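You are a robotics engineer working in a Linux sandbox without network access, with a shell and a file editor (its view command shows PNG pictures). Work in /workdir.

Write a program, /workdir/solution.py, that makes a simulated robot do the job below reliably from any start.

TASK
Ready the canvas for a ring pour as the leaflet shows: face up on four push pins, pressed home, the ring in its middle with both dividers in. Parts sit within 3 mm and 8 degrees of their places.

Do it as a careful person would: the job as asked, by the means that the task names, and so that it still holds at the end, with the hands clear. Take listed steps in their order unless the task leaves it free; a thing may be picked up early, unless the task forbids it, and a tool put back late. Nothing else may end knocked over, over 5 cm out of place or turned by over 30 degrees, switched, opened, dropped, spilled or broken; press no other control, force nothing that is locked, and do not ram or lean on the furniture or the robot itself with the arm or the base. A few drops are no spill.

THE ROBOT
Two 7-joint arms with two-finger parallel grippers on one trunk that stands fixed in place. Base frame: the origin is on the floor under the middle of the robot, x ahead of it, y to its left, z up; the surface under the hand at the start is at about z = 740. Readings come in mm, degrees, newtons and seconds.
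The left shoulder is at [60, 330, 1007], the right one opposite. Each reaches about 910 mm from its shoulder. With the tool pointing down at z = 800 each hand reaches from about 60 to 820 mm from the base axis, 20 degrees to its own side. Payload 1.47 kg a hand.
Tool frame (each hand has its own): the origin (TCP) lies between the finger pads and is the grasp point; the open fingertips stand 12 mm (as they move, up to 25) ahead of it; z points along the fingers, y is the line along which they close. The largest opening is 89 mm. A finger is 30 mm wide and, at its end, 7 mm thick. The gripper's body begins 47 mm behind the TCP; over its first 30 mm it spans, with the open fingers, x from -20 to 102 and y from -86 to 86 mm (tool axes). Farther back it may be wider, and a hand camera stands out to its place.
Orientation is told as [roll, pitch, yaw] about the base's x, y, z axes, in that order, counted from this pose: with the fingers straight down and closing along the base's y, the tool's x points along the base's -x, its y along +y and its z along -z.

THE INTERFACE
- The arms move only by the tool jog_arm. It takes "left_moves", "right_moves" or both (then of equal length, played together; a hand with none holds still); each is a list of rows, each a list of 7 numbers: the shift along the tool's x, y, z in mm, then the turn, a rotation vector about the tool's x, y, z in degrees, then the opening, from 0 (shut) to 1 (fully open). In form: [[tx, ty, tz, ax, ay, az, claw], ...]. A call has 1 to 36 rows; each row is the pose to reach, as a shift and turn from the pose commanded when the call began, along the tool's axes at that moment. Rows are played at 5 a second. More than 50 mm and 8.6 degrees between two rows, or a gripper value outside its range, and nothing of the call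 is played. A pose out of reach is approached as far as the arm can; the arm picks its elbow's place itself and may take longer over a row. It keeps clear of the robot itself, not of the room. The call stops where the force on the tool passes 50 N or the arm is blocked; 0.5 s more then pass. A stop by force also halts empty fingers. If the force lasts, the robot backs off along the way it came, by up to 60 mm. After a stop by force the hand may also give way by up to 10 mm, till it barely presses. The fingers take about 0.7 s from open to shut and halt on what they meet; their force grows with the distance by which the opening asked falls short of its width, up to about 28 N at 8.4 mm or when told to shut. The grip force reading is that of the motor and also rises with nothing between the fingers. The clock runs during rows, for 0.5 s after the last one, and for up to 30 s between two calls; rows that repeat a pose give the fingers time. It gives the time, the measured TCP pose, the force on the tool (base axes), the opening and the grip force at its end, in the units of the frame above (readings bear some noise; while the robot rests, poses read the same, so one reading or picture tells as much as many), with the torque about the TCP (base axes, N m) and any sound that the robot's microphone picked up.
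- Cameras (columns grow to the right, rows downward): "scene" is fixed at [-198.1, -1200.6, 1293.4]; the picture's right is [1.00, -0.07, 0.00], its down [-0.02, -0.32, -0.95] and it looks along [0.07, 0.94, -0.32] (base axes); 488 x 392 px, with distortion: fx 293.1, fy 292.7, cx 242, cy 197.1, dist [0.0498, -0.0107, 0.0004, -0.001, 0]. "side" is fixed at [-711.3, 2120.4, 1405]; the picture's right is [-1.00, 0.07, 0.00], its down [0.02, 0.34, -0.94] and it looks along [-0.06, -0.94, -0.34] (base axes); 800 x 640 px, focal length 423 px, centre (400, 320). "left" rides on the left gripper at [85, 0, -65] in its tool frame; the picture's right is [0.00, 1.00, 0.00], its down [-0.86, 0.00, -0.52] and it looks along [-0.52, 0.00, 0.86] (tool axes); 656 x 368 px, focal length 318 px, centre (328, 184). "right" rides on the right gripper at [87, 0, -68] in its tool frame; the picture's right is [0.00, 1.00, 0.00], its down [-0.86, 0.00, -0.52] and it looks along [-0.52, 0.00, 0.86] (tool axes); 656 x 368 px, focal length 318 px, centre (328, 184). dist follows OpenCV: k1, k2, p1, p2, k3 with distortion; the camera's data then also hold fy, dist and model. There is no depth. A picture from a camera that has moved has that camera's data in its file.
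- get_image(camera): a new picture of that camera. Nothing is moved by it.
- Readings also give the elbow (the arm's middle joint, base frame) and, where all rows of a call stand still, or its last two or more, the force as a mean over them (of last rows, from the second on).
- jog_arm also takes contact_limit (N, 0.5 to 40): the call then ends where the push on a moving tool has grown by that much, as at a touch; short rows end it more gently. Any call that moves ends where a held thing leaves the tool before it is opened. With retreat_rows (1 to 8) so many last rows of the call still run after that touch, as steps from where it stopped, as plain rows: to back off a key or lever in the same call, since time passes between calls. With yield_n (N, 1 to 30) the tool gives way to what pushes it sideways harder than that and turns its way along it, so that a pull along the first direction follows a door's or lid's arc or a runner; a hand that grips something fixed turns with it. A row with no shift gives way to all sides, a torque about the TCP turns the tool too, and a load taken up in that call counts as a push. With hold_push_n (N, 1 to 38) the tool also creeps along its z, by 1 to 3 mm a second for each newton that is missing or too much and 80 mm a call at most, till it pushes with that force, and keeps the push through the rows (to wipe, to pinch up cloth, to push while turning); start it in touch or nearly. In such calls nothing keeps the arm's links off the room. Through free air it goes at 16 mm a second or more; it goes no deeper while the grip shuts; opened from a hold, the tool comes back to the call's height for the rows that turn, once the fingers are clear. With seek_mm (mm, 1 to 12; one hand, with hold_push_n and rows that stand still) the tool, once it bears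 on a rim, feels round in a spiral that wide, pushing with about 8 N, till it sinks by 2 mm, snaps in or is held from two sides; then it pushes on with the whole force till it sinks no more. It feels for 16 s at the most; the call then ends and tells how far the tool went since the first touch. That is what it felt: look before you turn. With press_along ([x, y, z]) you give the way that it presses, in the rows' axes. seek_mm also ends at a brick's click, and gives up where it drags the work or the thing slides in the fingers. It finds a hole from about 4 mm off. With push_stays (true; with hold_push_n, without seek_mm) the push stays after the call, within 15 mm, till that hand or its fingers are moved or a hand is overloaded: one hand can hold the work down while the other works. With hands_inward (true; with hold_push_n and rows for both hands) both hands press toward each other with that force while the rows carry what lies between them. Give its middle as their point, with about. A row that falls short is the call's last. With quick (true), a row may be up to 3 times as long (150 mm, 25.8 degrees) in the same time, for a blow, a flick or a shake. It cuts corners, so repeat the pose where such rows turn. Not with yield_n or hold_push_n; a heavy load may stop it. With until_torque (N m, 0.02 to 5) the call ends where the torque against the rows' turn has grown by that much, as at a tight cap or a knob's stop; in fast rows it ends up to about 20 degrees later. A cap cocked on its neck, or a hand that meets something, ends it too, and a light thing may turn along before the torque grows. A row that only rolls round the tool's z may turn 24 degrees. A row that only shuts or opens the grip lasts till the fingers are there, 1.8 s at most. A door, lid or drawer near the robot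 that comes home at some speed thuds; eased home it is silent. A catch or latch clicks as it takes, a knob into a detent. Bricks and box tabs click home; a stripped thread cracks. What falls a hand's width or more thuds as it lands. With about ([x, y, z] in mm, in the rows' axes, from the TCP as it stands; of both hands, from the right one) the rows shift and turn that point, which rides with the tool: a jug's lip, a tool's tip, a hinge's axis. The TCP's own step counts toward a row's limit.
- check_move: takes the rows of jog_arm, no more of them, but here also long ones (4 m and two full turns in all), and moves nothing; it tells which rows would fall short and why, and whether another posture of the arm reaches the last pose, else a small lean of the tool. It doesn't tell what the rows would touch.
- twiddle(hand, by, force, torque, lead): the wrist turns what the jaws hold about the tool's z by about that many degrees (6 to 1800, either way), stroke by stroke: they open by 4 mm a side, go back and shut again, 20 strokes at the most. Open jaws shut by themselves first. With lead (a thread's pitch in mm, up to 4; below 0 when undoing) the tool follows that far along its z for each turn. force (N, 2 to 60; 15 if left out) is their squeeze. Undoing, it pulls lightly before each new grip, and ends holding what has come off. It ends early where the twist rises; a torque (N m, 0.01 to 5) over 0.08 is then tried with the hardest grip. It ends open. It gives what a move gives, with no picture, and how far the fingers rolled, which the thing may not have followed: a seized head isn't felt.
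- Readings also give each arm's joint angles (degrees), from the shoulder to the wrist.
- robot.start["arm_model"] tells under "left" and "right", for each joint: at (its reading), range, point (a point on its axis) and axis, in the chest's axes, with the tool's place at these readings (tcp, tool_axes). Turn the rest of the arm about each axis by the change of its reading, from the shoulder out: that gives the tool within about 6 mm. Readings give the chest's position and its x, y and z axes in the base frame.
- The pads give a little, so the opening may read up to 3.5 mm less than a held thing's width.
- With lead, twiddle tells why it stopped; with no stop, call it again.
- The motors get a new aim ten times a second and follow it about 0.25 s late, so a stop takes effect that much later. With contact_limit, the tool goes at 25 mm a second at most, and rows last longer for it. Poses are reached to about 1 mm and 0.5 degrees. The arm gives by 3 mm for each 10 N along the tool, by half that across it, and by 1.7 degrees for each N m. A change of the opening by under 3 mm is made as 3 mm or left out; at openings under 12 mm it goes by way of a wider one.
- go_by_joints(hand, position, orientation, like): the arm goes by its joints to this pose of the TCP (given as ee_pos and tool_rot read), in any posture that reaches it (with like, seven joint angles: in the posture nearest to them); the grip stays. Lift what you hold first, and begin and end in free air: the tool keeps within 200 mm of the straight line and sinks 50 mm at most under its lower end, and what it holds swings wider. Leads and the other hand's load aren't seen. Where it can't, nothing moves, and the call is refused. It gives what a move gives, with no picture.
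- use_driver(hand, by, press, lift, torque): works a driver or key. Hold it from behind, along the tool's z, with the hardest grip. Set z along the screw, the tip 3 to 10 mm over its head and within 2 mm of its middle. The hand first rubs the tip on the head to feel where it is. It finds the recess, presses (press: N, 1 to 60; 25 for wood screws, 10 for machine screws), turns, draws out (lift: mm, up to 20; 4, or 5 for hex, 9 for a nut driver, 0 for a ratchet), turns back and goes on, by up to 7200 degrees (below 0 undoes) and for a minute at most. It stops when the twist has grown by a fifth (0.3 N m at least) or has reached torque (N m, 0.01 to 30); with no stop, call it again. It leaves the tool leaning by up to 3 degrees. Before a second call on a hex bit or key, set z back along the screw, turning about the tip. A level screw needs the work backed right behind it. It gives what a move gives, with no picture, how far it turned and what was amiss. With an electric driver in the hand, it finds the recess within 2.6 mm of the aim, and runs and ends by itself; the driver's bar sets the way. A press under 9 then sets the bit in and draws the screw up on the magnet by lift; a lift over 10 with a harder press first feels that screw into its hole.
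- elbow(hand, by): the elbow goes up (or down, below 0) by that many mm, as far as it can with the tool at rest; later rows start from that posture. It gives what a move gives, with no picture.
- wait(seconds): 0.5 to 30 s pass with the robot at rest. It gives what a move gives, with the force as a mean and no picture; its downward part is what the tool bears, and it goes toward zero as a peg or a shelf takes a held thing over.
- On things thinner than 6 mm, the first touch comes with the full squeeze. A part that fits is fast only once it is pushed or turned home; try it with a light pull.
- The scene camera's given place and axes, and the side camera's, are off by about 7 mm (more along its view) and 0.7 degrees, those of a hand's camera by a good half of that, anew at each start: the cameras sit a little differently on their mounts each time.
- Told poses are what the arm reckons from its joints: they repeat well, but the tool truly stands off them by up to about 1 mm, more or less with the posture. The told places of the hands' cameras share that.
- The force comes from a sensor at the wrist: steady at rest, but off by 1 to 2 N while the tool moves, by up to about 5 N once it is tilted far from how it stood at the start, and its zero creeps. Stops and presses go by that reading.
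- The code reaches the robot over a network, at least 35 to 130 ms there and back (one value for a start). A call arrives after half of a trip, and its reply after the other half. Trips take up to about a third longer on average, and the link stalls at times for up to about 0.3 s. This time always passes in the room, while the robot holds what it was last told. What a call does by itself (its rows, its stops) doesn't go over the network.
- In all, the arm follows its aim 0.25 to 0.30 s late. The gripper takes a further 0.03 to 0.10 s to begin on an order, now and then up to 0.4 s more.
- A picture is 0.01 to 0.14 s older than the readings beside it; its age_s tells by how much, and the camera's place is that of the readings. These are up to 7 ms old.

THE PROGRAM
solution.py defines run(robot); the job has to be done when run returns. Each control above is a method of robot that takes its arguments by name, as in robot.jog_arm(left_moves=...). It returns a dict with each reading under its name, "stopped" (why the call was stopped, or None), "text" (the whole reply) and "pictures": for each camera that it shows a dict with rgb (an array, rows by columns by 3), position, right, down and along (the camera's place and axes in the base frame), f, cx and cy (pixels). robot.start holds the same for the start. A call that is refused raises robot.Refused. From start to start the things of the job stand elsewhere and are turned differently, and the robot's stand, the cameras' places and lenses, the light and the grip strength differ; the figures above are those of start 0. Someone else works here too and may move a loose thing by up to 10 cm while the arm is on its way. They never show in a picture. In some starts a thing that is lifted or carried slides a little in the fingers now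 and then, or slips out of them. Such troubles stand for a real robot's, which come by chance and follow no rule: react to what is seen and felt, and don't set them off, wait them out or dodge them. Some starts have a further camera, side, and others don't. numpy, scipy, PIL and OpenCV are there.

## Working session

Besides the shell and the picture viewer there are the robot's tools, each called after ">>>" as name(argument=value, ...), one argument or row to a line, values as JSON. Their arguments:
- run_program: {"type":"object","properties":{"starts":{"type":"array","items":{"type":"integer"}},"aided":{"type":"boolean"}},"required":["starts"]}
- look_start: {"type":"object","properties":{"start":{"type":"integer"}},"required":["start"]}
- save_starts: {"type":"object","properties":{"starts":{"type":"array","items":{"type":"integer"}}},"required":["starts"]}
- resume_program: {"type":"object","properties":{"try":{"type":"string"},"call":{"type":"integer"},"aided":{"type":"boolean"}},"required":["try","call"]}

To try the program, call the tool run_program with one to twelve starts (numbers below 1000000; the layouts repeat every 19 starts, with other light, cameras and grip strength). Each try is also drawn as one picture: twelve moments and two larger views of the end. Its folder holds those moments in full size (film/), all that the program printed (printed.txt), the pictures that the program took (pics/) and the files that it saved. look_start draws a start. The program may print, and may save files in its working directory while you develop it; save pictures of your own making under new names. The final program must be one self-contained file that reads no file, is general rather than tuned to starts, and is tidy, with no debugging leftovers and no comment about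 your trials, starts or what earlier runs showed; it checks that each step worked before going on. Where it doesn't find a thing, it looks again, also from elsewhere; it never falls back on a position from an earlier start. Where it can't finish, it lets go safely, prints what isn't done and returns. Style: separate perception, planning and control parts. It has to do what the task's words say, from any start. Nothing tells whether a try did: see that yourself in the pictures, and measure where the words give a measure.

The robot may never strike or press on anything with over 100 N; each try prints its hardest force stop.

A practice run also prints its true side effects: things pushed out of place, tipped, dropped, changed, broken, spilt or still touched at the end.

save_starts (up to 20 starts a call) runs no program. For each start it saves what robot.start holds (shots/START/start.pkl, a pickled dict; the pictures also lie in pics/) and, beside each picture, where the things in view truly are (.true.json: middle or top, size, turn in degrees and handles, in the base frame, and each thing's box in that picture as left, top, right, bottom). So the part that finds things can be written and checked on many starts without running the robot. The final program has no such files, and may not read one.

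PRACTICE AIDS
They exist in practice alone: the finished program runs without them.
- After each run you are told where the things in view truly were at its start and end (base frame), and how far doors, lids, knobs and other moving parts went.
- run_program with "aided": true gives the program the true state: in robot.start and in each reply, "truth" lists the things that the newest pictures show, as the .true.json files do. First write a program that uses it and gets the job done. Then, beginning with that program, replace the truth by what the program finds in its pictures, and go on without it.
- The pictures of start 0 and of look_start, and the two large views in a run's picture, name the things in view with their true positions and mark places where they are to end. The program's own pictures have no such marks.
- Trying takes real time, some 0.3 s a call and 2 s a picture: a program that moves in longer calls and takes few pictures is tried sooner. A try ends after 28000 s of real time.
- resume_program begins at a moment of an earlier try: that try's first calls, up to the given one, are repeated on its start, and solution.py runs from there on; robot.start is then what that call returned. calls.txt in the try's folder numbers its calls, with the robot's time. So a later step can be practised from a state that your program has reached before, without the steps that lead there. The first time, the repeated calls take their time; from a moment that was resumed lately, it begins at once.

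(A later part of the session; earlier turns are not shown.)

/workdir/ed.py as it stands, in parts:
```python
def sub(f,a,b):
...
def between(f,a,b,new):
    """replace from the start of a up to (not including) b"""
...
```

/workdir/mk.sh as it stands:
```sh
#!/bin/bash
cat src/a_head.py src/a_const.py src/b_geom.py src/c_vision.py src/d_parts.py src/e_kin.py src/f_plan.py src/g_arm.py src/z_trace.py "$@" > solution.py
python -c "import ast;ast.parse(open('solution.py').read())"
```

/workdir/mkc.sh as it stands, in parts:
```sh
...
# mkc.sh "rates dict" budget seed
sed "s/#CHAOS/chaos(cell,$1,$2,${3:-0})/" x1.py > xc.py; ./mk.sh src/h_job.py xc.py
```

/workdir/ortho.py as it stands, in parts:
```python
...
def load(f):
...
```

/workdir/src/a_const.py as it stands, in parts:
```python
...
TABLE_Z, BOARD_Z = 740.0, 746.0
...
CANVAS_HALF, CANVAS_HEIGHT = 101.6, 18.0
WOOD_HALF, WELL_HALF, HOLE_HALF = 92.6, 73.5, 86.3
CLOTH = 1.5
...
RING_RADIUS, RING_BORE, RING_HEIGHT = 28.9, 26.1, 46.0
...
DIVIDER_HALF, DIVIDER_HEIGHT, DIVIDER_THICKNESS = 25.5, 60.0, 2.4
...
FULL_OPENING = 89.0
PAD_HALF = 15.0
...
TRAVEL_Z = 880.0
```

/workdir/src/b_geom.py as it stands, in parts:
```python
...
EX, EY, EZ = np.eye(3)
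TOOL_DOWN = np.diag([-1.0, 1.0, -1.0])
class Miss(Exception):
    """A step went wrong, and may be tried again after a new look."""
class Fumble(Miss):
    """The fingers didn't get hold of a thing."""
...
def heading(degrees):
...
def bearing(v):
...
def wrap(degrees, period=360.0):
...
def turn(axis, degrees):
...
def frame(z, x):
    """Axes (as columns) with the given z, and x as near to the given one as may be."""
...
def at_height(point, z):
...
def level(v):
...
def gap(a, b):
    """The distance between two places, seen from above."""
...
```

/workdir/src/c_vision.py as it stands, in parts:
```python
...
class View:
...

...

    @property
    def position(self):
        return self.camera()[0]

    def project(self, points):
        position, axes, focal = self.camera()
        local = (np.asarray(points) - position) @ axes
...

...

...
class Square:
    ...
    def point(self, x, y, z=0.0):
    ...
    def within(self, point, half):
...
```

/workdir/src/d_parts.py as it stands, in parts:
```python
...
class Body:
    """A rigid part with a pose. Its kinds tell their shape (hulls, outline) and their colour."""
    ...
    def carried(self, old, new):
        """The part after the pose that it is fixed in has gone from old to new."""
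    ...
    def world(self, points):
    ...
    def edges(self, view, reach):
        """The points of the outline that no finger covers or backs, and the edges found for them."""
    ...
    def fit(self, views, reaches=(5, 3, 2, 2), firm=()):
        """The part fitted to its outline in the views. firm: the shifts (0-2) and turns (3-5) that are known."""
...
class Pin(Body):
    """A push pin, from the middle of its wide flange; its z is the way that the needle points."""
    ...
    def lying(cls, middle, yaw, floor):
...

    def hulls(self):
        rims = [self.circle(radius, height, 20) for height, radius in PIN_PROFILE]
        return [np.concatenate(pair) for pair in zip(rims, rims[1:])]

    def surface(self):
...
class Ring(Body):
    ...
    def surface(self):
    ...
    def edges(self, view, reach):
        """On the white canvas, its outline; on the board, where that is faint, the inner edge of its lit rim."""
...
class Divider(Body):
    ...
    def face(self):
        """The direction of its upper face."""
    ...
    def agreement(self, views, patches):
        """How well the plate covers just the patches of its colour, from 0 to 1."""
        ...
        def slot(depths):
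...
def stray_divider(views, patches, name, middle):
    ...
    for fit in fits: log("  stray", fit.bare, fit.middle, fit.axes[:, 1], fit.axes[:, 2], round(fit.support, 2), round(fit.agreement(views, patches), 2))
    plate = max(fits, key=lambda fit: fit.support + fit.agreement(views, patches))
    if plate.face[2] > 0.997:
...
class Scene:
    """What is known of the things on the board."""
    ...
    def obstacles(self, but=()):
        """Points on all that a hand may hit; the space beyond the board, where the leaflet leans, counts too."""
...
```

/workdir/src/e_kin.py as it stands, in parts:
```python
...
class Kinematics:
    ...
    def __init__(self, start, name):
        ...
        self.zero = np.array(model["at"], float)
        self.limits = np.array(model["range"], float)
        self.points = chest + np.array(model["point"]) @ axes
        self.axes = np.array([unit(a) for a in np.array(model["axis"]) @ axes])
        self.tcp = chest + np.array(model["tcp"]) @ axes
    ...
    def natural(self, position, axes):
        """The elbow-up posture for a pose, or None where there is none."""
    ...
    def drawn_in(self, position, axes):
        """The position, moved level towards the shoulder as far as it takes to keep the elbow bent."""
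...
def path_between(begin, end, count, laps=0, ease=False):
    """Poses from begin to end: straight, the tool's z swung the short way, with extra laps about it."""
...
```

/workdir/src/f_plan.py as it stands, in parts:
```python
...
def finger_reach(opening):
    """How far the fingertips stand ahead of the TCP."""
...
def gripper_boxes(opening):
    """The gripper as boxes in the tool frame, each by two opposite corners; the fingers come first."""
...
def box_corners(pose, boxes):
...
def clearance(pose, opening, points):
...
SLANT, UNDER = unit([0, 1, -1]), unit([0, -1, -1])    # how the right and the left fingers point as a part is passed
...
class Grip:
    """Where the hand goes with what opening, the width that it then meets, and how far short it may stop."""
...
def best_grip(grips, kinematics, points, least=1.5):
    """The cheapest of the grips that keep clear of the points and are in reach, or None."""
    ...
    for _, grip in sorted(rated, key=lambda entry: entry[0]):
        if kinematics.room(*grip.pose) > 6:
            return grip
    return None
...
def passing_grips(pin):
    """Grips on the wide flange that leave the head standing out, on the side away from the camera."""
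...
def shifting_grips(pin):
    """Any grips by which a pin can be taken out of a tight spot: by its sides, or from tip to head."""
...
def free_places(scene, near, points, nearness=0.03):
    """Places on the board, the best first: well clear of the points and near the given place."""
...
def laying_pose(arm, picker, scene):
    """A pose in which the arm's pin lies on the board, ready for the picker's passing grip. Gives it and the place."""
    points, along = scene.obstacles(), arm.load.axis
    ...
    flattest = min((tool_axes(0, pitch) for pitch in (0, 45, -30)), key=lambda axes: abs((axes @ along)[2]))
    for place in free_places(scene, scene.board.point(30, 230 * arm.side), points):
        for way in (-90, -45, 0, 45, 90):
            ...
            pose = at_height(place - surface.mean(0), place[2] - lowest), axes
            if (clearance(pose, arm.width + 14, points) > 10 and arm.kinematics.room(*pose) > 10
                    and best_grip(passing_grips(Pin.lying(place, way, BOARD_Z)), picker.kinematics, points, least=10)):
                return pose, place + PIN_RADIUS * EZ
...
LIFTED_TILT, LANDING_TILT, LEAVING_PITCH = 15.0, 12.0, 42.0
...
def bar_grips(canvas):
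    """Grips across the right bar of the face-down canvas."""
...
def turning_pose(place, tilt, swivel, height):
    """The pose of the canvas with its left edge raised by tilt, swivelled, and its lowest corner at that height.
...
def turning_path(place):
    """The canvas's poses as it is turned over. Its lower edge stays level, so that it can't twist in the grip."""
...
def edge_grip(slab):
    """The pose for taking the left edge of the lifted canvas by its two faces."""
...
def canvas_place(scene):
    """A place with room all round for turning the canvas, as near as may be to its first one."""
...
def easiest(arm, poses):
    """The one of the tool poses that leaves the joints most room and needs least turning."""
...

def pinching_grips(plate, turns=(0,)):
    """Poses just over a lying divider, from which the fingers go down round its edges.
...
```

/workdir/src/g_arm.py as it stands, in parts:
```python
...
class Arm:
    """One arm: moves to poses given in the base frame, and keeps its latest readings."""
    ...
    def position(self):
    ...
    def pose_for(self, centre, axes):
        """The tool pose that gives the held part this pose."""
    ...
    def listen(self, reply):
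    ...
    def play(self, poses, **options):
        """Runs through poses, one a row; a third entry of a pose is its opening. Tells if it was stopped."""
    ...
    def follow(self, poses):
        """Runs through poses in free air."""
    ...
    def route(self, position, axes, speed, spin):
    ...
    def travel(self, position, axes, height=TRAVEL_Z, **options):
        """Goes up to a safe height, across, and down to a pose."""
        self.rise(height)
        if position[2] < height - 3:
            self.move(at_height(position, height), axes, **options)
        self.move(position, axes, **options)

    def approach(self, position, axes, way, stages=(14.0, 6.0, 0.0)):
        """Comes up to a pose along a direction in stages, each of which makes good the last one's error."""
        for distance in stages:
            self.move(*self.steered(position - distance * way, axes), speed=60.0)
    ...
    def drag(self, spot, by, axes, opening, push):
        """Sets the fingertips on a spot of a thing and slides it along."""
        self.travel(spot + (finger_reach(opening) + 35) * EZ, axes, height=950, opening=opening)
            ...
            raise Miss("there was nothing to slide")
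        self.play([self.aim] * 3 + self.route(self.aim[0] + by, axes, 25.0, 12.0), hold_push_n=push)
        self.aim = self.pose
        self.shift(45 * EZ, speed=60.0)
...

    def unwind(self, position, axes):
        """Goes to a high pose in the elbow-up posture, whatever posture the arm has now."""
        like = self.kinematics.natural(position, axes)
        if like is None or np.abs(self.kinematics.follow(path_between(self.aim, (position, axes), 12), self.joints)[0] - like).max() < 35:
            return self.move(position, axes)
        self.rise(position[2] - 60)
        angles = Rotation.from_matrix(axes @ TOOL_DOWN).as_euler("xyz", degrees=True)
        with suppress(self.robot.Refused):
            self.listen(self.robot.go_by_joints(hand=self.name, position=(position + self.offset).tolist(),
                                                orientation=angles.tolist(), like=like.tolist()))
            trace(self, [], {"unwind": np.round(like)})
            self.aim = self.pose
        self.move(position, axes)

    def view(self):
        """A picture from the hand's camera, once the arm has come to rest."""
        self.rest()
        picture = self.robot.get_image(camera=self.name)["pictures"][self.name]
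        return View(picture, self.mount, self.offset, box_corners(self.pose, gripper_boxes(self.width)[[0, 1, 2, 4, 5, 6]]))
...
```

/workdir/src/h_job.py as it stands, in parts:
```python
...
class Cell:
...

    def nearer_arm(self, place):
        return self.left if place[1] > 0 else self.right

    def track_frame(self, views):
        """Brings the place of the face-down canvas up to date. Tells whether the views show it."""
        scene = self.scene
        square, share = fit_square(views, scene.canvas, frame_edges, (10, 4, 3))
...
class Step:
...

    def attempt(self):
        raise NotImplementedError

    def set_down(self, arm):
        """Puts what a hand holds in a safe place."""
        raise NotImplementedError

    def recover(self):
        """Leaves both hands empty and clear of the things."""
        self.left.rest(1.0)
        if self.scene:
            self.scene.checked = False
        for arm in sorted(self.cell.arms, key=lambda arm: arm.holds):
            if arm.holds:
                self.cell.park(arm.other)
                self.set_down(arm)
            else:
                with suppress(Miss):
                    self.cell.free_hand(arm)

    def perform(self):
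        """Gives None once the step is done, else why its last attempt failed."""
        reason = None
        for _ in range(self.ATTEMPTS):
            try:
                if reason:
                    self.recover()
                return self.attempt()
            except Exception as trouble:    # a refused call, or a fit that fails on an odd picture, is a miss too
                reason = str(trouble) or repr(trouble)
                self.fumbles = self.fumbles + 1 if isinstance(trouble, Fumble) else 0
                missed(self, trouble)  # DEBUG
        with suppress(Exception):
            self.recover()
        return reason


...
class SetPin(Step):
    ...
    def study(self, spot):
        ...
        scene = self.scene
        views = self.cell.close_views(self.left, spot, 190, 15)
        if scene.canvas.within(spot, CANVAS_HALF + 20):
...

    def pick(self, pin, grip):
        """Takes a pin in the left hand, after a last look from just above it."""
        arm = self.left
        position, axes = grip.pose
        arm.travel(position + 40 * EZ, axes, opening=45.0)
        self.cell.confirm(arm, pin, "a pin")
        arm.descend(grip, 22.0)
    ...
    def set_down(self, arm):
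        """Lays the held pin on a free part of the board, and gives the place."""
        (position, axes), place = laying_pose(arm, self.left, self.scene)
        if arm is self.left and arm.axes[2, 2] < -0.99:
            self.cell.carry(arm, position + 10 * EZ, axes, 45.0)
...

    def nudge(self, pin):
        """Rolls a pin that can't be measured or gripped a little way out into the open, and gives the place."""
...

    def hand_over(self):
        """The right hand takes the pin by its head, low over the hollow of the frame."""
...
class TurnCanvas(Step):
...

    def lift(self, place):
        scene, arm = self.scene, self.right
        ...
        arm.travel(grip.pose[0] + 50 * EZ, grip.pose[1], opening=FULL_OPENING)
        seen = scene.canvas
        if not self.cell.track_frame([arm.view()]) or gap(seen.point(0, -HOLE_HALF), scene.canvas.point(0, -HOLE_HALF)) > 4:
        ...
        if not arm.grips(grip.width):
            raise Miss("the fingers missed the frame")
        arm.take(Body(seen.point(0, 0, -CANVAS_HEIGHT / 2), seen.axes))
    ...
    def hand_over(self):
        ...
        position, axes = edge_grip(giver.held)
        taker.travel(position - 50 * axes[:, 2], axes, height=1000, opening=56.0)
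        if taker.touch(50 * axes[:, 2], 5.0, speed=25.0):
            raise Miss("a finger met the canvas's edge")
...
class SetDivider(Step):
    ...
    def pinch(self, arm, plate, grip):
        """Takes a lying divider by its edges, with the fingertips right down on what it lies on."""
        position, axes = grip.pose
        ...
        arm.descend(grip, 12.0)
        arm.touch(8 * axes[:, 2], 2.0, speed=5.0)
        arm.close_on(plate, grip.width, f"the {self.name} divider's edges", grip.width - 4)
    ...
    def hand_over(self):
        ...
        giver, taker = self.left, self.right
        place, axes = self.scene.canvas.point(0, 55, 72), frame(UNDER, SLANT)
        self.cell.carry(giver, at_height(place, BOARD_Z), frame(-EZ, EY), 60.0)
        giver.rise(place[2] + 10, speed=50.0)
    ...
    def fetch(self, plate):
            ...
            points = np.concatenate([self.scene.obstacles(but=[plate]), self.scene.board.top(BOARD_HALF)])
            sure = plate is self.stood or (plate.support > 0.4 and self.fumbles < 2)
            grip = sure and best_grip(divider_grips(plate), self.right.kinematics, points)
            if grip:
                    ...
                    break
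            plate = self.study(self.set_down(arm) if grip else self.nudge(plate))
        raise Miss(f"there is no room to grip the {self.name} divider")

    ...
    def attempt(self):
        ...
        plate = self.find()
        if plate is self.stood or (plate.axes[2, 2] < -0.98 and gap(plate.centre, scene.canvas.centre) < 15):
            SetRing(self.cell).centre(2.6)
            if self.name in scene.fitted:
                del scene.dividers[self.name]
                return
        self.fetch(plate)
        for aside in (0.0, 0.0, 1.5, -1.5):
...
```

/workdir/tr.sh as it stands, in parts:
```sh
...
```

```bash
cd /workdir && ./tr.sh 023_start44 660 935 330 | grep -v "TRUTH push\|TRUTH leaf\|  stray\|work\|TRUTH [pt][oie]" | sed 's/ T \[[^]]*\]//; s/lag  //' | cut -c1-215 | grep -v "^  \[.*\] r n[0-9]*  at" | head -100
```

```text
  [660.8] l n6  at [509.3, 26.9, 854.2] [74.6, 0.1, -179.8] F [0.2, 0.1, 0.1] w 55.5 0.1 q [37, 30, -29, 123, 100, 83, -58] 
  [663.6] l n11 {'contact_limit': 5.0} at [508.6, -21.7, 840.4] [74.6, 0.0, -179.8] F [0.1, 0.2, -0.2] w 55.5 0.2 q [42, 34, -26, 120, 105, 79, -57] 
  [665.4] l n4  at [509.2, -21.0, 840.3] [74.6, 0.1, -179.7] F [0.2, -0.1, -0.2] w 18.0 27.8 q [41, 34, -26, 120, 105, 79, -58] 
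CHAOS Body left [497.5, -25.6, 957.1] [23.3, 0.5, -175.5]
  [678.0] l n36  at [497.5, -25.6, 957.1] [23.3, 0.5, -175.5] F [0.2, 0.2, -0.1] w 26.4 0.0 q [68, 11, -36, 112, 33, 48, 16] heard: thud
MISS what the left hand held has slipped out
   TRUTH primed canvas [504.0, -21.0, 762.0] -88.0 4 [746.0, 777.0]
  [683.0] l n6  at [497.5, -25.4, 956.8] [23.3, 0.4, -175.5] F [0.3, 0.3, 0.1] w 26.4 0.1 q [68, 11, -36, 112, 33, 48, 16] 
  [684.4] l n4  at [497.5, -25.4, 956.8] [23.3, 0.4, -175.5] F [0.1, 0.3, 0.2] w 26.4 0.1 q [68, 11, -36, 112, 33, 48, 16] 
  [688.9] l n3  at [498.1, -24.9, 1000.7] [23.2, 0.0, -175.5] F [0.2, 0.0, -0.2] w 26.4 0.1 q [67, 8, -36, 108, 29, 54, 21] 
  [691.1] l n0 {'unwind': array([  5., -40.,   1., 139.,  -0.,  71.,   5.])} at [379.6, 301.4, 1060.5] [0.3, 10.0, 179.9] F [0.3, 0.0, -0.1] w 26.4 0.0 q [4, -39, 0, 138, 0, 71, 5] lag [-117.9   326.8    59.96] 
  [691.9] l n1  at [380.3, 300.9, 1060.0] [-0.4, 10.1, -179.7] F [0.1, -0.1, -0.1] w 26.4 0.0 q [4, -39, 1, 138, 0, 71, 5] 
canvas False 0.7629459500312805 [505.79 -20.48 764.  ] 1.2268440257926339 0.5
canvas True 0.5112971663475037 [502.03 -21.22 786.05] 0.8940125170572173 0.4305555555555556
canvas False 0.6544592380523682 [506.93 -20.42 764.  ] 1.5745759876717722 0.4305555555555556
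canvas True 0.5238983035087585 [503.08 -22.91 786.05] 0.5020934613130389 0.4305555555555556
canvas False 0.7692216634750366 [504.59 -19.42 764.  ] 2.2342890616843336 0.5555555555555556
  [713.0] r n19 {'contact_limit': 2.0} at [511.4, -105.8, 790.7] [-0.2, 0.0, 92.0] F [0.3, 1.1, 1.9] w 29.7 0.1 q [1, 23, 26, 120, -16, 39, 126] stopped in row 14 (right hand): TOUCH; 
  [718.6] r n25 {'hold_push_n': 10.0} at [512.9, -213.6, 777.8] [-0.1, -0.1, 91.8] F [0.3, 1.0, 1.7] w 29.7 0.1 q [-9, 19, 23, 129, -13, 33, 112] 
canvas False 0.812529444694519 [536.43 -80.89 764.  ] -13.398497254449621 0.8888888888888888
frame [535.91 -81.02 764.  ] -13.520622920732128 0.4166666666666667
  [736.3] r n8 {'contact_limit': 4.0} at [516.6, -166.1, 776.3] [0.0, 0.0, 166.7] F [0.2, 1.0, 1.7] w 48.0 0.1 q [1, 21, 18, 124, -11, 34, 41] 
MISS what the right hand held has slipped out
   TRUTH primed canvas [506.0, -121.0, 755.0] -90.0 0 [746.0, 764.0]
  [746.0] l n6  at [380.3, 301.0, 1060.1] [-0.3, 10.1, -179.7] F [0.3, 0.2, -0.3] w 26.4 0.0 q [4, -39, 1, 138, 0, 71, 5] stopped in row 1 (right hand): the held thing left the tool; the commanded pose is now the me
  [747.4] l n4  at [380.3, 301.0, 1060.1] [-0.3, 10.1, -179.7] F [0.6, 0.1, -0.4] w 26.4 0.0 q [4, -39, 1, 138, 0, 71, 5] 
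  [757.1] r n0 {'unwind': array([ 24., -23.,   7., 132., -18.,  45.,  41.])} at [477.4, -127.7, 1075.1] [0.0, 31.0, 179.8] F [0.5, 0.3, 1.4] w 88.8 0.1 q [22, -22, 7, 132, -17, 44, 40] lag [-30.27  97.15  60.21] 
canvas False 0.8234533071517944 [ 507.43 -121.05  764.  ] -0.7025681443077764 0.8888888888888888
frame [ 507.58 -121.11  764.  ] -0.6654361377543437 0.4166666666666667
  [767.7] r n8 {'contact_limit': 4.0} at [506.1, -208.0, 776.0] [-0.3, 0.3, 179.0] F [0.2, 0.7, 1.3] w 48.0 0.1 q [18, 17, -3, 130, 2, 31, 14] 
  [776.6] l n16  at [505.1, 28.7, 1000.5] [74.6, -0.1, -179.4] F [0.1, 0.4, -0.1] w 56.4 0.0 q [26, 7, -15, 125, 87, 72, -40] 
  [778.5] l n6  at [504.9, 27.9, 852.8] [74.7, -0.1, -179.5] F [0.3, 0.0, -0.3] w 56.4 0.0 q [25, 27, -14, 124, 96, 76, -59] 
  [781.3] l n11 {'contact_limit': 5.0} at [505.5, -20.4, 839.2] [74.6, -0.1, -179.4] F [0.2, 0.2, -0.2] w 56.4 0.1 q [28, 31, -11, 120, 101, 72, -59] 
  [783.1] l n4  at [505.2, -20.2, 839.0] [74.6, -0.1, -179.4] F [0.4, -0.4, -0.2] w 18.0 28.2 q [28, 31, -11, 121, 101, 72, -59] 
CHAOS Body left [499.5, -25.3, 957.3] [23.1, 0.2, -175.7]
  [795.5] l n36  at [499.5, -25.3, 957.3] [23.1, 0.2, -175.7] F [0.4, 0.2, -0.2] w 26.4 0.0 q [50, 9, -17, 112, 29, 47, 19] heard: thud
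MISS what the left hand held has slipped out
   TRUTH primed canvas [505.0, -19.0, 762.0] -88.0 4 [746.0, 778.0]
  [800.6] l n6  at [499.2, -25.5, 957.0] [23.2, 0.2, -175.7] F [0.1, 0.2, 0.0] w 26.4 0.0 q [50, 9, -17, 112, 29, 47, 19] 
  [802.0] l n4  at [499.2, -25.5, 957.0] [23.2, 0.2, -175.7] F [0.1, 0.2, -0.2] w 26.4 0.0 q [50, 9, -17, 112, 29, 47, 19] 
  [808.5] l n13  at [379.9, 301.0, 1061.0] [-0.1, 9.8, 179.9] F [0.3, 0.2, -0.2] w 26.4 0.1 q [34, -42, -20, 137, -17, 74, 21] 
canvas False 0.7726627588272095 [507.   -18.35 764.  ] 0.9314621327871472 0.5416666666666666
  [823.0] r n19 {'contact_limit': 2.0} at [507.9, -104.2, 790.7] [0.0, -0.1, 91.2] F [-0.2, 0.3, 2.0] w 29.7 0.1 q [-6, 25, 34, 120, -22, 40, 131] stopped in row 13 (right hand): TOUCH; 
  [826.0] r n25 {'hold_push_n': 10.0} at [508.6, -132.5, 788.8] [0.0, -0.5, 91.3] F [-1.3, 0.3, 9.0] w 29.7 0.4 q [-9, 23, 34, 123, -20, 38, 126] stops so far: 1, the hardest at 50 N | stopped in row 13 (right hand)
canvas False 0.8300462961196899 [510.58 -41.16 764.  ] 0.7067338632589001 0.8888888888888888
  [844.5] r n19 {'contact_limit': 2.0} at [512.3, -127.1, 789.1] [-0.1, -0.1, 90.7] F [-0.1, 0.7, 0.9] w 29.7 0.0 q [-10, 24, 34, 121, -22, 39, 129] stops so far: 1, the hardest at 50 N | stopped in row 15 (right ha
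  [845.7] r n21 {'hold_push_n': 10.0} at [512.8, -126.4, 788.8] [-0.1, -0.1, 90.7] F [0.1, 0.8, 1.8] w 30.0 0.2 q [-9, 25, 34, 121, -22, 39, 129] stops so far: 2, the hardest at 50 N | stopped in row 3 (right hand):
canvas False 0.8278707265853882 [510.59 -41.19 764.  ] 0.7202477220631618 0.875
  [864.3] r n19 {'contact_limit': 2.0} at [512.3, -127.0, 788.7] [0.0, 0.0, 90.7] F [-1.5, 0.1, 7.1] w 29.7 0.0 q [-10, 25, 35, 121, -22, 39, 129] stops so far: 2, the hardest at 50 N | stopped in row 15 (right hand
  [869.1] r n21 {'hold_push_n': 10.0} at [508.0, -211.0, 771.0] [-0.1, -0.1, 90.8] F [-2.5, 4.4, 9.4] w 30.3 1.7 q [-18, 21, 32, 129, -20, 33, 119] stops so far: 2, the hardest at 50 N
canvas False 0.8128984570503235 [525.41 -60.84 764.  ] -7.617067290259869 0.8888888888888888
frame [524.85 -60.97 764.  ] -7.619624199886261 0.4166666666666667
  [886.8] r n8 {'contact_limit': 4.0} at [513.0, -147.3, 775.9] [0.0, 0.1, 172.3] F [-0.1, 0.9, 0.9] w 48.3 0.0 q [-5, 23, 27, 123, -18, 36, 42] stops so far: 2, the hardest at 50 N
  [896.3] l n16  at [504.6, 26.0, 999.6] [74.8, -0.2, -179.6] F [0.8, 0.3, -0.2] w 56.4 0.0 q [118, -39, -93, 128, 57, 37, -30] stops so far: 2, the hardest at 50 N
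  [898.1] l n6  at [503.9, 26.1, 846.2] [74.8, -0.2, -179.5] F [0.4, 0.7, 0.0] w 56.4 0.1 q [131, -58, -111, 126, 54, 27, -47] stops so far: 2, the hardest at 50 N
  [900.9] l n11 {'contact_limit': 5.0} at [503.7, -22.0, 833.5] [74.8, -0.2, -179.5] F [0.4, 0.3, -0.1] w 56.4 0.0 q [139, -63, -111, 123, 57, 21, -50] stops so far: 2, the hardest at 50 N
  [902.8] l n4  at [503.8, -21.9, 833.4] [74.8, -0.1, -179.5] F [0.7, 0.4, -0.1] w 18.0 27.7 q [139, -64, -111, 123, 57, 21, -51] stops so far: 2, the hardest at 50 N
  [917.0] l n36  at [474.7, -70.7, 972.2] [-3.9, -0.3, -152.1] F [0.6, 0.2, -1.5] w 18.0 27.6 q [175, -57, -93, 79, -56, 96, 102] stops so far: 2, the hardest at 50 N
  [917.8] l n36  at [475.3, -69.3, 972.4] [-3.9, -0.3, -151.0] F [0.6, 0.0, -1.6] w 18.0 28.1 q [174, -57, -93, 79, -55, 96, 103] stops so far: 2, the hardest at 50 N
MISS the left hand didn't reach its aim
   TRUTH primed canvas [471.0, -63.0, 864.0] 125.0 94 [762.0, 967.0]
  [931.5] l n33  at [497.7, -43.6, 875.2] [-26.6, 48.4, 54.2] F [3.2, 1.4, 7.9] w 42.3 27.8 q [133, -98, -91, 119, -76, 42, -49] stops so far: 2, the hardest at 50 N
  [933.3] l n20  at [500.6, -39.2, 847.2] [-59.1, 32.1, 17.2] F [0.5, 0.7, 0.5] w 0.0 20.2 q [130, -99, -101, 121, -69, 26, -93] stops so far: 2, the hardest at 50 N | stopped in row 7 (left hand): the held thing le
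MISS what the left hand held has slipped out
   TRUTH primed canvas [382.0, -58.0, 834.0] 166.0 134 [737.0, 931.0]
```

```bash
cd /workdir && cp -r src src_bak3 && cat ed.py && python - <<'E'
from ed import *
K,P,A,J,D='src/e_kin.py','src/f_plan.py','src/g_arm.py','src/h_job.py','src/d_parts.py'
sub(K,'''        self.limits = np.array(model["range"], float)
''','''        self.limits = np.array(model["range"], float)
        self.limits[3, 0] = 20.0    # the arm keeps its elbow bent
''')
sub(P,'''        if kinematics.room(*grip.pose) > 6:
            return grip''','''        position, axes = grip.pose
        if kinematics.room(position, axes) > 6 and kinematics.room(at_height(position, TRAVEL_Z), axes) > 3:
            return grip''')
sub(P,'''    """A pose in which the arm's pin lies on the board, ready for the picker's passing grip. Gives it and the place."""''',
'''    """A pose in which the arm's pin lies in the frame or on the board, ready for the picker. Gives it and the place."""''')
sub(P,'''    for place in free_places(scene, scene.board.point(30, 230 * arm.side), points):''',
'''    for place in [at_height(scene.canvas.centre, BOARD_Z + CLOTH), *free_places(scene, scene.board.point(0, 230 * arm.side), points)]:''')
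sub(P,'''            if (clearance(pose, arm.width + 14, points) > 10 and arm.kinematics.room(*pose) > 10
                    and best_grip(passing_grips(Pin.lying(place, way, BOARD_Z)), picker.kinematics, points, least=10)):''',
'''            if (clearance(pose, arm.width + 14, points) > 10 and arm.kinematics.room(*pose) > 10
                    and best_grip(passing_grips(Pin.lying(place, way, place[2])), picker.kinematics, points, least=10)):''')
between(P,'def pinching_grips(',None,'') if False else None
s=open(P).read()
s=s[:s.index('def pinching_grips(')]+'''def pinching_axes(face, way):
    """The tool's axes over a divider's face. It leans, so that a corner of each finger reaches well down the edges."""
    return frame(-face, way) @ turn(EY, 12.0)


def pinching_grips(plate, turns=(0,)):
    """Poses just over a lying divider, from which the fingers go down round its edges, away from its slot.

    turns: by how much the tool's x is turned from the plate's z. Unturned, the top is left free for the other hand.
    """
    grips = []
    for angle in turns if plate.bare == DIVIDER_HEIGHT and plate.face[2] > 0.4 else ():
        way = turn(plate.face, angle) @ plate.axes[:, 2]
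        axes, width = pinching_axes(plate.face, way), DIVIDER_HEIGHT if angle % 180 else 2 * DIVIDER_HALF
        corner = axes @ [-PAD_HALF, 0, finger_reach(width)]
        places = {0: (-4, 4, 12, 20), 180: (-4, 4, 12, 20, -12, -20)}.get(angle, (6, 12, 18, -14, -20))
        grips += [Grip((plate.middle + along * way + 2.5 * plate.face - corner, axes), width + spare, width,
                       0.1 * abs(along + 4) + 0.3 * (9 - spare) + 0.5 * (angle % 180 > 0))
                  for along in places for spare in (9.0, 5.0)]
    return grips


def divider_laying_pose(arm, picker, scene):
    """A pose in which the arm's pinched divider lies beside the ring, if possible ready for the picker."""
    points, options = scene.obstacles(), []
    parts = np.concatenate([*box_corners(Arm.HOME, gripper_boxes(arm.width)), arm.load.surface()])
    for x, y in ((-58, 58), (-58, -58), (58, 58), (58, -58)):
        for yaw in (90, 180, 270, 0):
            place, axes = scene.canvas.point(x, y), pinching_axes(EZ, heading(scene.canvas.yaw + yaw))
            pose = at_height(place - axes @ arm.load.middle, place[2] - (parts @ axes.T)[:, 2].min()), axes
            if best_grip([Grip((pose[0] + 3 * EZ, axes), arm.width + 10, arm.width)], arm.kinematics, points):
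                grip = best_grip(pinching_grips(arm.load.carried(Arm.HOME, pose)), picker.kinematics, points)
                room = min(arm.kinematics.room(*pose), picker.kinematics.room(*grip.pose) if grip else -50, 30)
                options.append((room - 0.1 * gap(pose[0], arm.position), pose))
    if not options:
        raise Miss("there is no room to lay a divider down")
    return max(options, key=lambda option: option[0])[1]
'''
open(P,'w').write(s)

sub(A,'''        self.rise(height)
        if position[2] < height - 3:
            self.move(at_height(position, height), axes, **options)
        self.move(position, axes, **options)
''','''        self.rise(height)
        over = self.kinematics.drawn_in(at_height(position, height), axes)
        if position[2] < height - 3:
            self.move(over, axes, **options)
        if position[2] < TRAVEL_Z and gap(over, position) > 1:
            self.move(at_height(position, TRAVEL_Z), axes, **options)
        self.move(position, axes, **options)
''')
sub(A,'''        """Sets the fingertips on a spot of a thing and slides it along."""''',
'''        """Sets the fingertips on a spot of a thing and slides it along; without a push, they only hook into it."""''')
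sub(A,'''        self.play([self.aim] * 3 + self.route(self.aim[0] + by, axes, 25.0, 12.0), hold_push_n=push)
''','''        if push:
            self.play([self.aim] * 3 + self.route(self.aim[0] + by, axes, 25.0, 12.0), hold_push_n=push)
        else:
            self.shift(3 * EZ)
            self.touch(by, 15.0, speed=25.0)
''')
between(A,'    def unwind(','    def view(','''    def unwind(self, position, axes):
        """Goes to a high pose in the elbow-up posture, whatever posture the arm has now."""
        like = self.kinematics.natural(position, axes)
        foreseen = self.kinematics.follow(path_between(self.aim, (position, axes), 12), self.joints)[0]
        if like is None or np.abs(foreseen - like).max() < 35:
            self.move(position, axes)
        if like is None or (np.abs(self.joints - like).max() < 35 and np.linalg.norm(self.position - position) < 12):
            return self.move(position, axes) if np.linalg.norm(self.aim[0] - position) > 0.1 else None
        self.rise(position[2] - 60)
        angles = Rotation.from_matrix(axes @ TOOL_DOWN).as_euler("xyz", degrees=True)
        with suppress(self.robot.Refused):
            self.listen(self.robot.go_by_joints(hand=self.name, position=(position + self.offset).tolist(),
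                                                orientation=angles.tolist(), like=like.tolist()))
            trace(self, [], {"unwind": np.round(like)})
            self.aim = self.pose
        self.move(position, axes)

''')
E
grep -n "def unwind" -A22 src/g_arm.py
```

```text
def sub(f,a,b):
    f='/workdir/src/'+f+'.py'
    s=open(f).read(); assert s.count(a)==1,(f,s.count(a),a); open(f,'w').write(s.replace(a,b))
def between(f,a,b,new):
    """replace from the start of a up to (not including) b"""
    f='/workdir/src/'+f+'.py'
    s=open(f).read(); assert s.count(a)==1,(f,s.count(a),a); i=s.index(a); j=s.index(b,i+1) if b else len(s)
    open(f,'w').write(s[:i]+new+s[j:])
225:    def unwind(self, position, axes):
226-        """Goes to a high pose in the elbow-up posture, whatever posture the arm has now."""
227-        like = self.kinematics.natural(position, axes)
228-        if like is None or np.abs(self.kinematics.follow(path_between(self.aim, (position, axes), 12), self.joints)[0] - like).max() < 35:
229-            return self.move(position, axes)
230-        self.rise(position[2] - 60)
231-        angles = Rotation.from_matrix(axes @ TOOL_DOWN).as_euler("xyz", degrees=True)
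232-        with suppress(self.robot.Refused):
233-            self.listen(self.robot.go_by_joints(hand=self.name, position=(position + self.offset).tolist(),
234-                                                orientation=angles.tolist(), like=like.tolist()))
235-            trace(self, [], {"unwind": np.round(like)})
236-            self.aim = self.pose
237-        self.move(position, axes)
238-
239-    def view(self):
240-        """A picture from the hand's camera, once the arm has come to rest."""
241-        self.rest()
242-        picture = self.robot.get_image(camera=self.name)["pictures"][self.name]
243-        return View(picture, self.mount, self.offset, box_corners(self.pose, gripper_boxes(self.width)[[0, 1, 2, 4, 5, 6]]))
244-
245-    def look(self, position, axes):
246-        self.move(position, axes)
247-        return self.view()Traceback (most recent call last):
  File "<stdin>", line 3, in <module>
  File "/workdir/ed.py", line 3, in sub
    s=open(f).read(); assert s.count(a)==1,(f,s.count(a),a); open(f,'w').write(s.replace(a,b))
      ~~~~^^^
FileNotFoundError: [Errno 2] No such file or directory: '/workdir/src/src/e_kin.py.py'
```

```bash
cd /workdir && python - <<'E'
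from ed import *
K,P,A,J,D='e_kin','f_plan','g_arm','h_job','d_parts'
sub(K,'''        self.limits = np.array(model["range"], float)
''','''        self.limits = np.array(model["range"], float)
        self.limits[3, 0] = 20.0    # the arm keeps its elbow bent
''')
sub(P,'''        if kinematics.room(*grip.pose) > 6:
            return grip''','''        position, axes = grip.pose
        if kinematics.room(position, axes) > 6 and kinematics.room(at_height(position, TRAVEL_Z), axes) > 3:
            return grip''')
sub(P,'''    """A pose in which the arm's pin lies on the board, ready for the picker's passing grip. Gives it and the place."""''',
'''    """A pose in which the arm's pin lies in the frame or on the board, ready for the picker. Gives it and the place."""''')
sub(P,'''    for place in free_places(scene, scene.board.point(30, 230 * arm.side), points):''',
'''    well = at_height(scene.canvas.centre, BOARD_Z + CLOTH)
    for place in (well, *free_places(scene, scene.board.point(0, 230 * arm.side), points)):''')
sub(P,'Pin.lying(place, way, BOARD_Z)','Pin.lying(place, way, place[2])')
between(P,'def pinching_grips(',None,'''def pinching_axes(face, way):
    """The tool's axes over a divider's face. It leans, so that a corner of each finger reaches well down the edges."""
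    return frame(-face, way) @ turn(EY, 12.0)


def pinching_grips(plate, turns=(0,)):
    """Poses just over a lying divider, from which the fingers go down round its edges, away from its slot.

    turns: by how much the tool's x is turned from the plate's z. Unturned, the top is left free for the other hand.
    """
    grips = []
    for angle in turns if plate.bare == DIVIDER_HEIGHT and plate.face[2] > 0.4 else ():
        way = turn(plate.face, angle) @ plate.axes[:, 2]
        axes, width = pinching_axes(plate.face, way), DIVIDER_HEIGHT if angle % 180 else 2 * DIVIDER_HALF
        corner = axes @ [-PAD_HALF, 0, finger_reach(width)]
        places = {0: (-4, 4, 12, 20), 180: (-4, 4, 12, 20, -12, -20)}.get(angle, (6, 12, 18, -14, -20))
        grips += [Grip((plate.middle + along * way + 2.5 * plate.face - corner, axes), width + spare, width,
                       0.1 * abs(along + 4) + 0.3 * (9 - spare))
                  for along in places for spare in (9.0, 5.0)]
    return grips


def divider_laying_pose(arm, picker, scene):
    """A pose in which the arm's pinched divider lies beside the ring, if possible ready for the picker."""
    points, options = scene.obstacles(), []
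    parts = np.concatenate([*box_corners(Arm.HOME, gripper_boxes(arm.width)), arm.load.surface()])
    for x, y in ((-58, 58), (-58, -58), (58, 58), (58, -58)):
        for yaw in (90, 180, 270, 0):
            place, axes = scene.canvas.point(x, y), pinching_axes(EZ, heading(scene.canvas.yaw + yaw))
            pose = at_height(place - axes @ arm.load.middle, place[2] - (parts @ axes.T)[:, 2].min()), axes
            if best_grip([Grip((pose[0] + 3 * EZ, axes), arm.width + 10, arm.width)], arm.kinematics, points):
                grip = best_grip(pinching_grips(arm.load.carried(Arm.HOME, pose)), picker.kinematics, points)
                room = min(arm.kinematics.room(*pose), picker.kinematics.room(*grip.pose) if grip else -50, 30)
                options.append((room - 0.1 * gap(pose[0], arm.position), pose))
    if not options:
        raise Miss("there is no room to lay a divider down")
    return max(options, key=lambda option: option[0])[1]
''')

sub(A,'''        self.rise(height)
        if position[2] < height - 3:
            self.move(at_height(position, height), axes, **options)
        self.move(position, axes, **options)
''','''        self.rise(height)
        over = self.kinematics.drawn_in(at_height(position, height), axes)
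        if position[2] < height - 3:
            self.move(over, axes, **options)
        if position[2] < TRAVEL_Z and gap(over, position) > 1:
            self.move(at_height(position, TRAVEL_Z), axes, **options)
        self.move(position, axes, **options)
''')
sub(A,'''        """Sets the fingertips on a spot of a thing and slides it along."""''',
'''        """Sets the fingertips on a spot of a thing and slides it along; without a push, they only hook into it."""''')
sub(A,'''        self.play([self.aim] * 3 + self.route(self.aim[0] + by, axes, 25.0, 12.0), hold_push_n=push)
''','''        if push:
            self.play([self.aim] * 3 + self.route(self.aim[0] + by, axes, 25.0, 12.0), hold_push_n=push)
        else:
            self.shift(3 * EZ)
            self.touch(by, 15.0, speed=25.0)
''')
sub(A,'''        if like is None or np.abs(self.kinematics.follow(path_between(self.aim, (position, axes), 12), self.joints)[0] - like).max() < 35:
            return self.move(position, axes)
''','''        foreseen = self.kinematics.follow(path_between(self.aim, (position, axes), 12), self.joints)[0]
        if like is None or np.abs(foreseen - like).max() < 35:
            self.move(position, axes)
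            if like is None or np.abs(self.joints - like).max() < 35:
                return
''')

# pins: the right arm relays what the left can't reach
sub(J,'''    def nearer_arm(self, place):
        return self.left if place[1] > 0 else self.right
''','''    def nearer_arm(self, place):
        return self.left if place[1] > 0 else self.right

    def left_if_in_reach(self, place):
        return self.left if gap(place, self.left.kinematics.points[0]) < 670 else self.right
''')
sub(J,"views = self.cell.close_views(self.left, spot, 190, 15)","views = self.cell.close_views(self.cell.left_if_in_reach(spot), spot, 190, 15)")
sub(J,'''    def pick(self, pin, grip):
        """Takes a pin in the left hand, after a last look from just above it."""
        arm = self.left
        position, axes = grip.pose
''','''    def pick(self, arm, pin, grip):
        """Takes a pin, after a last look from just above it."""
        position, axes = grip.pose
        self.cell.park(arm.other)
''')
sub(J,'''        """Lays the held pin on a free part of the board, and gives the place."""''','''        """Lays the held pin in a free spot, and gives the place."""''')
sub(J,"        if arm is self.left and arm.axes[2, 2] < -0.99:","        if max(arm.axes[2, 2], axes[2, 2]) < -0.99:")
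between(J,"    def nudge(self, pin):","    def hand_over(self):",'''    def nudge(self, arm, pin):
        """Rolls a pin that can't be measured or gripped a little way out into the open, and gives the place."""
        scene, top = self.scene, pin.middle + PIN_RADIUS * EZ
        inside = scene.canvas.within(top, WELL_HALF)
        way = level((scene.canvas.centre if inside else free_places(scene, top, scene.obstacles(but=[pin]), 0.3)[0]) - top)
        axes = easiest(arm, [(top, frame(-EZ, sign * way)) for sign in (1, -1)])[1]
        self.cell.park(arm.other)
        arm.drag(top + 5 * way, 35 * way, axes, 0.0, 3.0)
        self.fumbles = 0
        return pin.middle + 15 * way

    def fetch(self, pin):
        """Brings a pin into the left hand, head free; one in a tight spot or out of reach is first laid elsewhere."""
        for _ in range(4):
            points, sure = self.scene.obstacles(but=[pin]), pin.support > 0.55 and self.fumbles < 2
            arm = self.cell.left_if_in_reach(pin.middle)
            grip = sure and arm is self.left and best_grip(passing_grips(pin), arm.kinematics, points)
            if grip:
                log("passing grip", grip.opening, grip.cost)
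                return self.pick(arm, pin, grip)
            grip = sure and best_grip(shifting_grips(pin), arm.kinematics, points, least=0.3)
            if grip:
                log("shifting grip", grip.opening, grip.width, grip.cost, (grip.pose[0] - pin.centre) @ pin.axes)
                self.pick(arm, pin, grip)
            pin = self.study(self.set_down(arm) if grip else self.nudge(arm, pin))
        raise Miss("there is no room to grip a pin")

''')

# canvas
between(J,"    def lift(self, place):","        seen = scene.canvas",'''    def grip(self):
        return best_grip(bar_grips(self.scene.canvas), self.right.kinematics, self.scene.obstacles(but=[self.scene.canvas]))

    def lift(self, place):
        """Lifts the canvas by its right bar, with the left hand waiting above the other edge."""
        scene, arm, grip = self.scene, self.right, self.grip()
        arm.travel(grip.pose[0] + 50 * EZ, grip.pose[1], opening=FULL_OPENING)
        position, axes = edge_grip(Body(*turning_path(place)[0]))
        self.left.opening = 56.0
        self.left.unwind(at_height(position - 50 * axes[:, 2], 1000), axes)
''')
sub(J,'''            raise Miss("the fingers missed the frame")''','''            raise Fumble("the fingers missed the frame")''')
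sub(J,"        taker.travel(position - 50 * axes[:, 2], axes, height=1000, opening=56.0)\n","        taker.move(position - 50 * axes[:, 2], axes)\n")
between(J,'''    def set_down(self, arm):
        """Lowers the canvas onto''',"    def attempt(self):",'''    def set_down(self, arm):
        """Turns the canvas back as far as it has been turned, and lowers it onto the board."""
        place = canvas_place(self.scene)
        if arm is self.left:
            path = [arm.pose_for(*pose) for pose in turning_path(place)]
            reached = int(np.argmax([np.trace(axes @ arm.axes.T) for _, axes in path]))
            arm.move(*path[reached], speed=40.0, spin=12.0)
            arm.follow(path[reached::-1])
        arm.move(*arm.pose_for(*turning_pose(place, LIFTED_TILT * (arm is self.left), 0, 20)), speed=40.0, spin=12.0)
        arm.touch(-27 * EZ, 4.0, speed=15.0)
        self.cell.free_hand(arm)

    def straighten(self):
        """Finds the canvas. If it can't be lifted, or stands face up but astray, it is drawn towards its place."""
        scene = self.scene
        for _ in range(4):
            flat = self.cell.find_canvas()
            canvas, place = scene.canvas, canvas_place(scene)
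            astray = gap(canvas.centre, place.centre) + 0.55 * abs(wrap(canvas.yaw - place.yaw, 90))
            if flat and (astray < 40 if scene.face_up else self.fumbles < 2 and self.grip()):
                return
            back, arm = at_height(place.centre - canvas.centre, 0), self.cell.nearer_arm(canvas.centre)
            way = heading(bearing(back) + wrap(canvas.yaw - bearing(back), 90))
            axes = easiest(arm, [(canvas.centre, frame(-EZ, sign * way)) for sign in (1, -1)])[1]
            self.cell.park(arm.other)
            if scene.face_up:
                arm.drag(canvas.centre + HOLE_HALF * way, back, axes, 30.0, 10.0)
            else:
                arm.drag(canvas.centre + (WELL_HALF - PAD_HALF - 10) * way, back + 10 * way, axes, 30.0, 0.0)
            self.fumbles = 0
        raise Miss("the canvas doesn't lie flat in its place")

''')

# dividers
sub(J,'''        """Takes a lying divider by its edges, with the fingertips right down on what it lies on."""''','''        """Takes a lying divider by its edges, with the fingers right down on what it lies on."""''')
sub(J,"arm.touch(8 * axes[:, 2], 2.0, speed=5.0)","arm.touch(-8 * plate.face, 2.0, speed=5.0)")
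sub(J,'''        place, axes = self.scene.canvas.point(0, 55, 72), frame(UNDER, SLANT)
        self.cell.carry(giver, at_height(place, BOARD_Z), frame(-EZ, EY), 60.0)''','''        place, axes = self.scene.canvas.point(0, 55, 72), pinching_axes(-UNDER, SLANT)
        self.cell.carry(giver, at_height(place, BOARD_Z), pinching_axes(EZ, EY), 60.0)''')
sub(J,'''            sure = plate is self.stood or (plate.support > 0.4 and self.fumbles < 2)
''','''            sure = plate.upright or (plate.support > 0.4 and self.fumbles < 2)
''')
sub(J,'''            plate = self.study(self.set_down(arm) if grip else self.nudge(plate))
''','''            if plate.upright and gap(plate.centre, self.scene.ring.centre) < RING_RADIUS:
                break
            plate = self.study(self.set_down(arm) if grip else self.nudge(plate))
''')
sub(J,'''        if plate is self.stood or (plate.axes[2, 2] < -0.98 and gap(plate.centre, scene.canvas.centre) < 15):
            SetRing(self.cell).centre(2.6)
            if self.name in scene.fitted:
                del scene.dividers[self.name]
                return
''','''        if plate.upright:
            in_ring = scene.canvas.within(plate.centre, CANVAS_HALF)
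            if in_ring:
                del scene.dividers[self.name]
            SetRing(self.cell).centre(2.6)
            if self.name in scene.fitted:
                return
            if in_ring:
                plate = self.study(scene.ring.centre)
''')
sub(D,'''    def hulls(self):
        return [self.world([[x, y, z] for x in (-DIVIDER_HALF''','''    @property
    def upright(self):
        return self.axes[2, 2] < -0.98

    def hulls(self):
        return [self.world([[x, y, z] for x in (-DIVIDER_HALF''')
sub(D,"key=lambda fit: fit.support + fit.agreement(views, patches))","key=lambda fit: fit.support + fit.agreement(views, patches) + 0.15 * (fit.bare < DIVIDER_HEIGHT))")
E
grep -n "def spot_frame" -A32 src/c_vision.py
```

```text
194:def spot_frame(view):
195-    """The face-down canvas, roughly: a wooden square between white cloth. Gives (score, square)."""
196-    return match_square(view, view.red - view.blue, BOARD_Z + CANVAS_HEIGHT,
197-                        [(0, WELL_HALF - 12, 0.0), (WELL_HALF + 2, WOOD_HALF - 2, 1.0), (WOOD_HALF + 2, 108, -0.1)])
198-
199-
200-def spot_face(view):
201-    """The face-up canvas, roughly: a plain white square on the blue board. Gives (score, square)."""
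202-    shade = np.log(np.maximum(view.grey, np.percentile(view.grey, 40)) + 8)
203-    return match_square(view, shade, BOARD_Z + PIN_LENGTH + CANVAS_HEIGHT,
204-                        [(55, CANVAS_HALF - 3, 1.0), (CANVAS_HALF + 4, CANVAS_HALF + 18, 0.0)])
205-
206-
207-def spot_block(view):
208-    """The wooden block on the blue board, roughly. Gives (score, square)."""
209-    return match_square(view, view.blue, BOARD_Z + BLOCK_HEIGHT,
210-                        [(0, BLOCK_HALF - 2, 0.0), (BLOCK_HALF + 6, BLOCK_HALF + 26, 1.0)])
211-
212-
213-def frame_edges(view, square, reach):
214-    """Where the wood of the frame meets the cloth that is folded over it."""
215-    points, tangents, outwards = square.outline(WOOD_HALF)
216-    found, normals, good = find_edges(view, np.log(view.rgb[..., 2] + 8), points, tangents, outwards, reach, 0.05)
217-    warmth, grey = view.red - view.blue, view.grey
218-    inner, outer = (view.project(points + d * outwards) - view.project(points) + found for d in (-4.0, 4.0))
219-    good &= (sample(warmth, inner) - sample(warmth, outer) > 0.15) & (sample(grey, inner) > 0.4 * sample(grey, outer))
220-    return square.local(points), found, normals, good
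221-
222-
223-def edges_on_board(view, square, reach, half, height):
224-    """The outline of a box against the board: its far top edges and its near bottom edges."""
225-    points, tangents, outwards = square.outline(half)
226-    points[np.sum((view.position - points) * outwards, 1) > 0, 2] -= height
```

```bash
cd /workdir && cat > rs.sh <<'E'
#!/bin/bash
# rs.sh RUN k : recover and go on from step k (to step $3)
cat > x3.py <<F


def run(robot):
    cell=restore(robot,'/workdir/runs/$1/ck_$2.pkl'); cell.scene.checked=False
    for a in cell.arms: a.kinematics.limits[3,0]=20; a.load=None
    steps=[Survey(cell)]+[SetPin(cell,c) for c in Scene.CORNERS]+[TurnCanvas(cell),SetRing(cell),SetDivider(cell,"pink"),SetDivider(cell,"teal"),CheckRing(cell)]
    steps[$2].recover()
    for step in steps[$2:${3:-$2}+1]:
        why=step.perform()
        if why: print('not done',step.what,why); break
    log('END');truth(robot,'')
F
./mk.sh src/h_job.py x3.py
E
chmod +x rs.sh; ./rs.sh 023_start40 8; at(){ awk -v t=$2 '$2+0>=t{print $1;exit}' runs/$1/calls.txt; }; at 023_start46 934; at 023_start49 828; at 023_start43 1152; at 023_start44 798; at 023_start50 1809
```

```text
562
538
736
508
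1064
```

>>> resume_program(
  try="023_start40",
  call=741,
  aided=true,
)

```text
start 40: the program ran to its end; ended at 1344 s after 75 calls; force stops 0; side effects: none; picture: runs/027_start40/film.png
truly, at the start (base frame, mm): primed canvas middle [472.0, 40.0, 755.0], turned -90.0 degrees; pouring ring middle [364.0, -225.0, 769.0], turned 98.0 degrees; pink divider middle [513.0, -150.0, 776.0], turned 0.0 degrees; teal divider middle [513.0, -220.0, 776.0], turned 0.0 degrees; push pin middle [535.0, 197.0, 755.0], turned 20.0 degrees; push pin middle [433.0, 385.0, 755.0], turned 95.0 degrees; push pin middle [294.0, 116.0, 755.0], turned 167.0 degrees; push pin middle [340.0, 59.0, 755.0], turned -112.0 degrees; canvas work board middle [450.0, 40.0, 751.0], turned -90.0 degrees; leaflet middle [757.0, 36.0, 873.0], turned -81.0 degrees
truly, at the end (base frame, mm): primed canvas middle [466.0, 40.0, 777.0], turned -114.0 degrees; pouring ring middle [467.0, 39.0, 809.0], turned 64.0 degrees; pink divider middle [467.0, 39.0, 818.0], turned -116.0 degrees; teal divider middle [468.0, 40.0, 818.0], turned 154.0 degrees; push pin middle [352.0, -3.0, 762.0], turned 161.0 degrees; push pin middle [580.0, 83.0, 762.0], turned -33.0 degrees; push pin middle [508.0, -74.0, 762.0], turned -152.0 degrees; canvas work board middle [450.0, 40.0, 751.0], turned -90.0 degrees; leaflet middle [757.0, 36.0, 873.0], turned -81.0 degrees
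truly, parts that move: teal mailer left inner wall turns from 90 (shut) to 0 (open) degrees: 0 at the start, 0 to 0 on the way, 0 at the end; teal mailer left outer wall turns from 90 (shut) to 0 (open) degrees: -0 at the start, -0 to -0 on the way, -0 at the end
```

```bash
cd /workdir && ./rs.sh 023_start46 7
```

```text
(no output)
```

>>> resume_program(
  try="023_start46",
  call=562,
  aided=true,
)

```text
start 46: the program ran to its end; ended at 1169 s after 123 calls; force stops 0; side effects: none; picture: runs/028_start46/film.png
truly, at the start (base frame, mm): primed canvas middle [414.0, -71.0, 755.0], turned -90.0 degrees; pouring ring middle [303.0, -319.0, 769.0], turned 34.0 degrees; pink divider middle [454.0, -261.0, 776.0], turned 0.0 degrees; teal divider middle [454.0, -331.0, 776.0], turned 0.0 degrees; push pin middle [450.0, 275.0, 755.0], turned 11.0 degrees; push pin middle [261.0, 25.0, 755.0], turned -88.0 degrees; push pin middle [273.0, 203.0, 755.0], turned 98.0 degrees; push pin middle [345.0, 270.0, 755.0], turned 85.0 degrees; canvas work board middle [392.0, -71.0, 751.0], turned -90.0 degrees; leaflet middle [719.0, -52.0, 873.0], turned -92.0 degrees
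truly, at the end (base frame, mm): primed canvas middle [411.0, -74.0, 777.0], turned 159.0 degrees; pouring ring middle [409.0, -77.0, 809.0], turned 73.0 degrees; pink divider middle [409.0, -77.0, 817.0], turned 73.0 degrees; teal divider middle [454.0, -331.0, 776.0], turned 0.0 degrees; push pin middle [522.0, -24.0, 762.0], turned -9.0 degrees; push pin middle [461.0, -185.0, 762.0], turned -32.0 degrees; push pin middle [361.0, 38.0, 762.0], turned -29.0 degrees; push pin middle [300.0, -124.0, 762.0], turned -35.0 degrees; canvas work board middle [391.0, -71.0, 751.0], turned -90.0 degrees; leaflet middle [719.0, -52.0, 873.0], turned -92.0 degrees
truly, parts that move: teal mailer left inner wall turns from 90 (shut) to 0 (open) degrees: 0 at the start, 0 to 0 on the way, 0 at the end; teal mailer left wall top turns from 90 (shut) to 0 (open) degrees: 0 at the start, 0 to 0 on the way, 0 at the end; teal mailer left outer wall turns from 90 (shut) to 0 (open) degrees: -0 at the start, -0 to -0 on the way, -0 at the end
```

```bash
cd /workdir && ./rs.sh 023_start49 7 8
```

```text
(no output)
```

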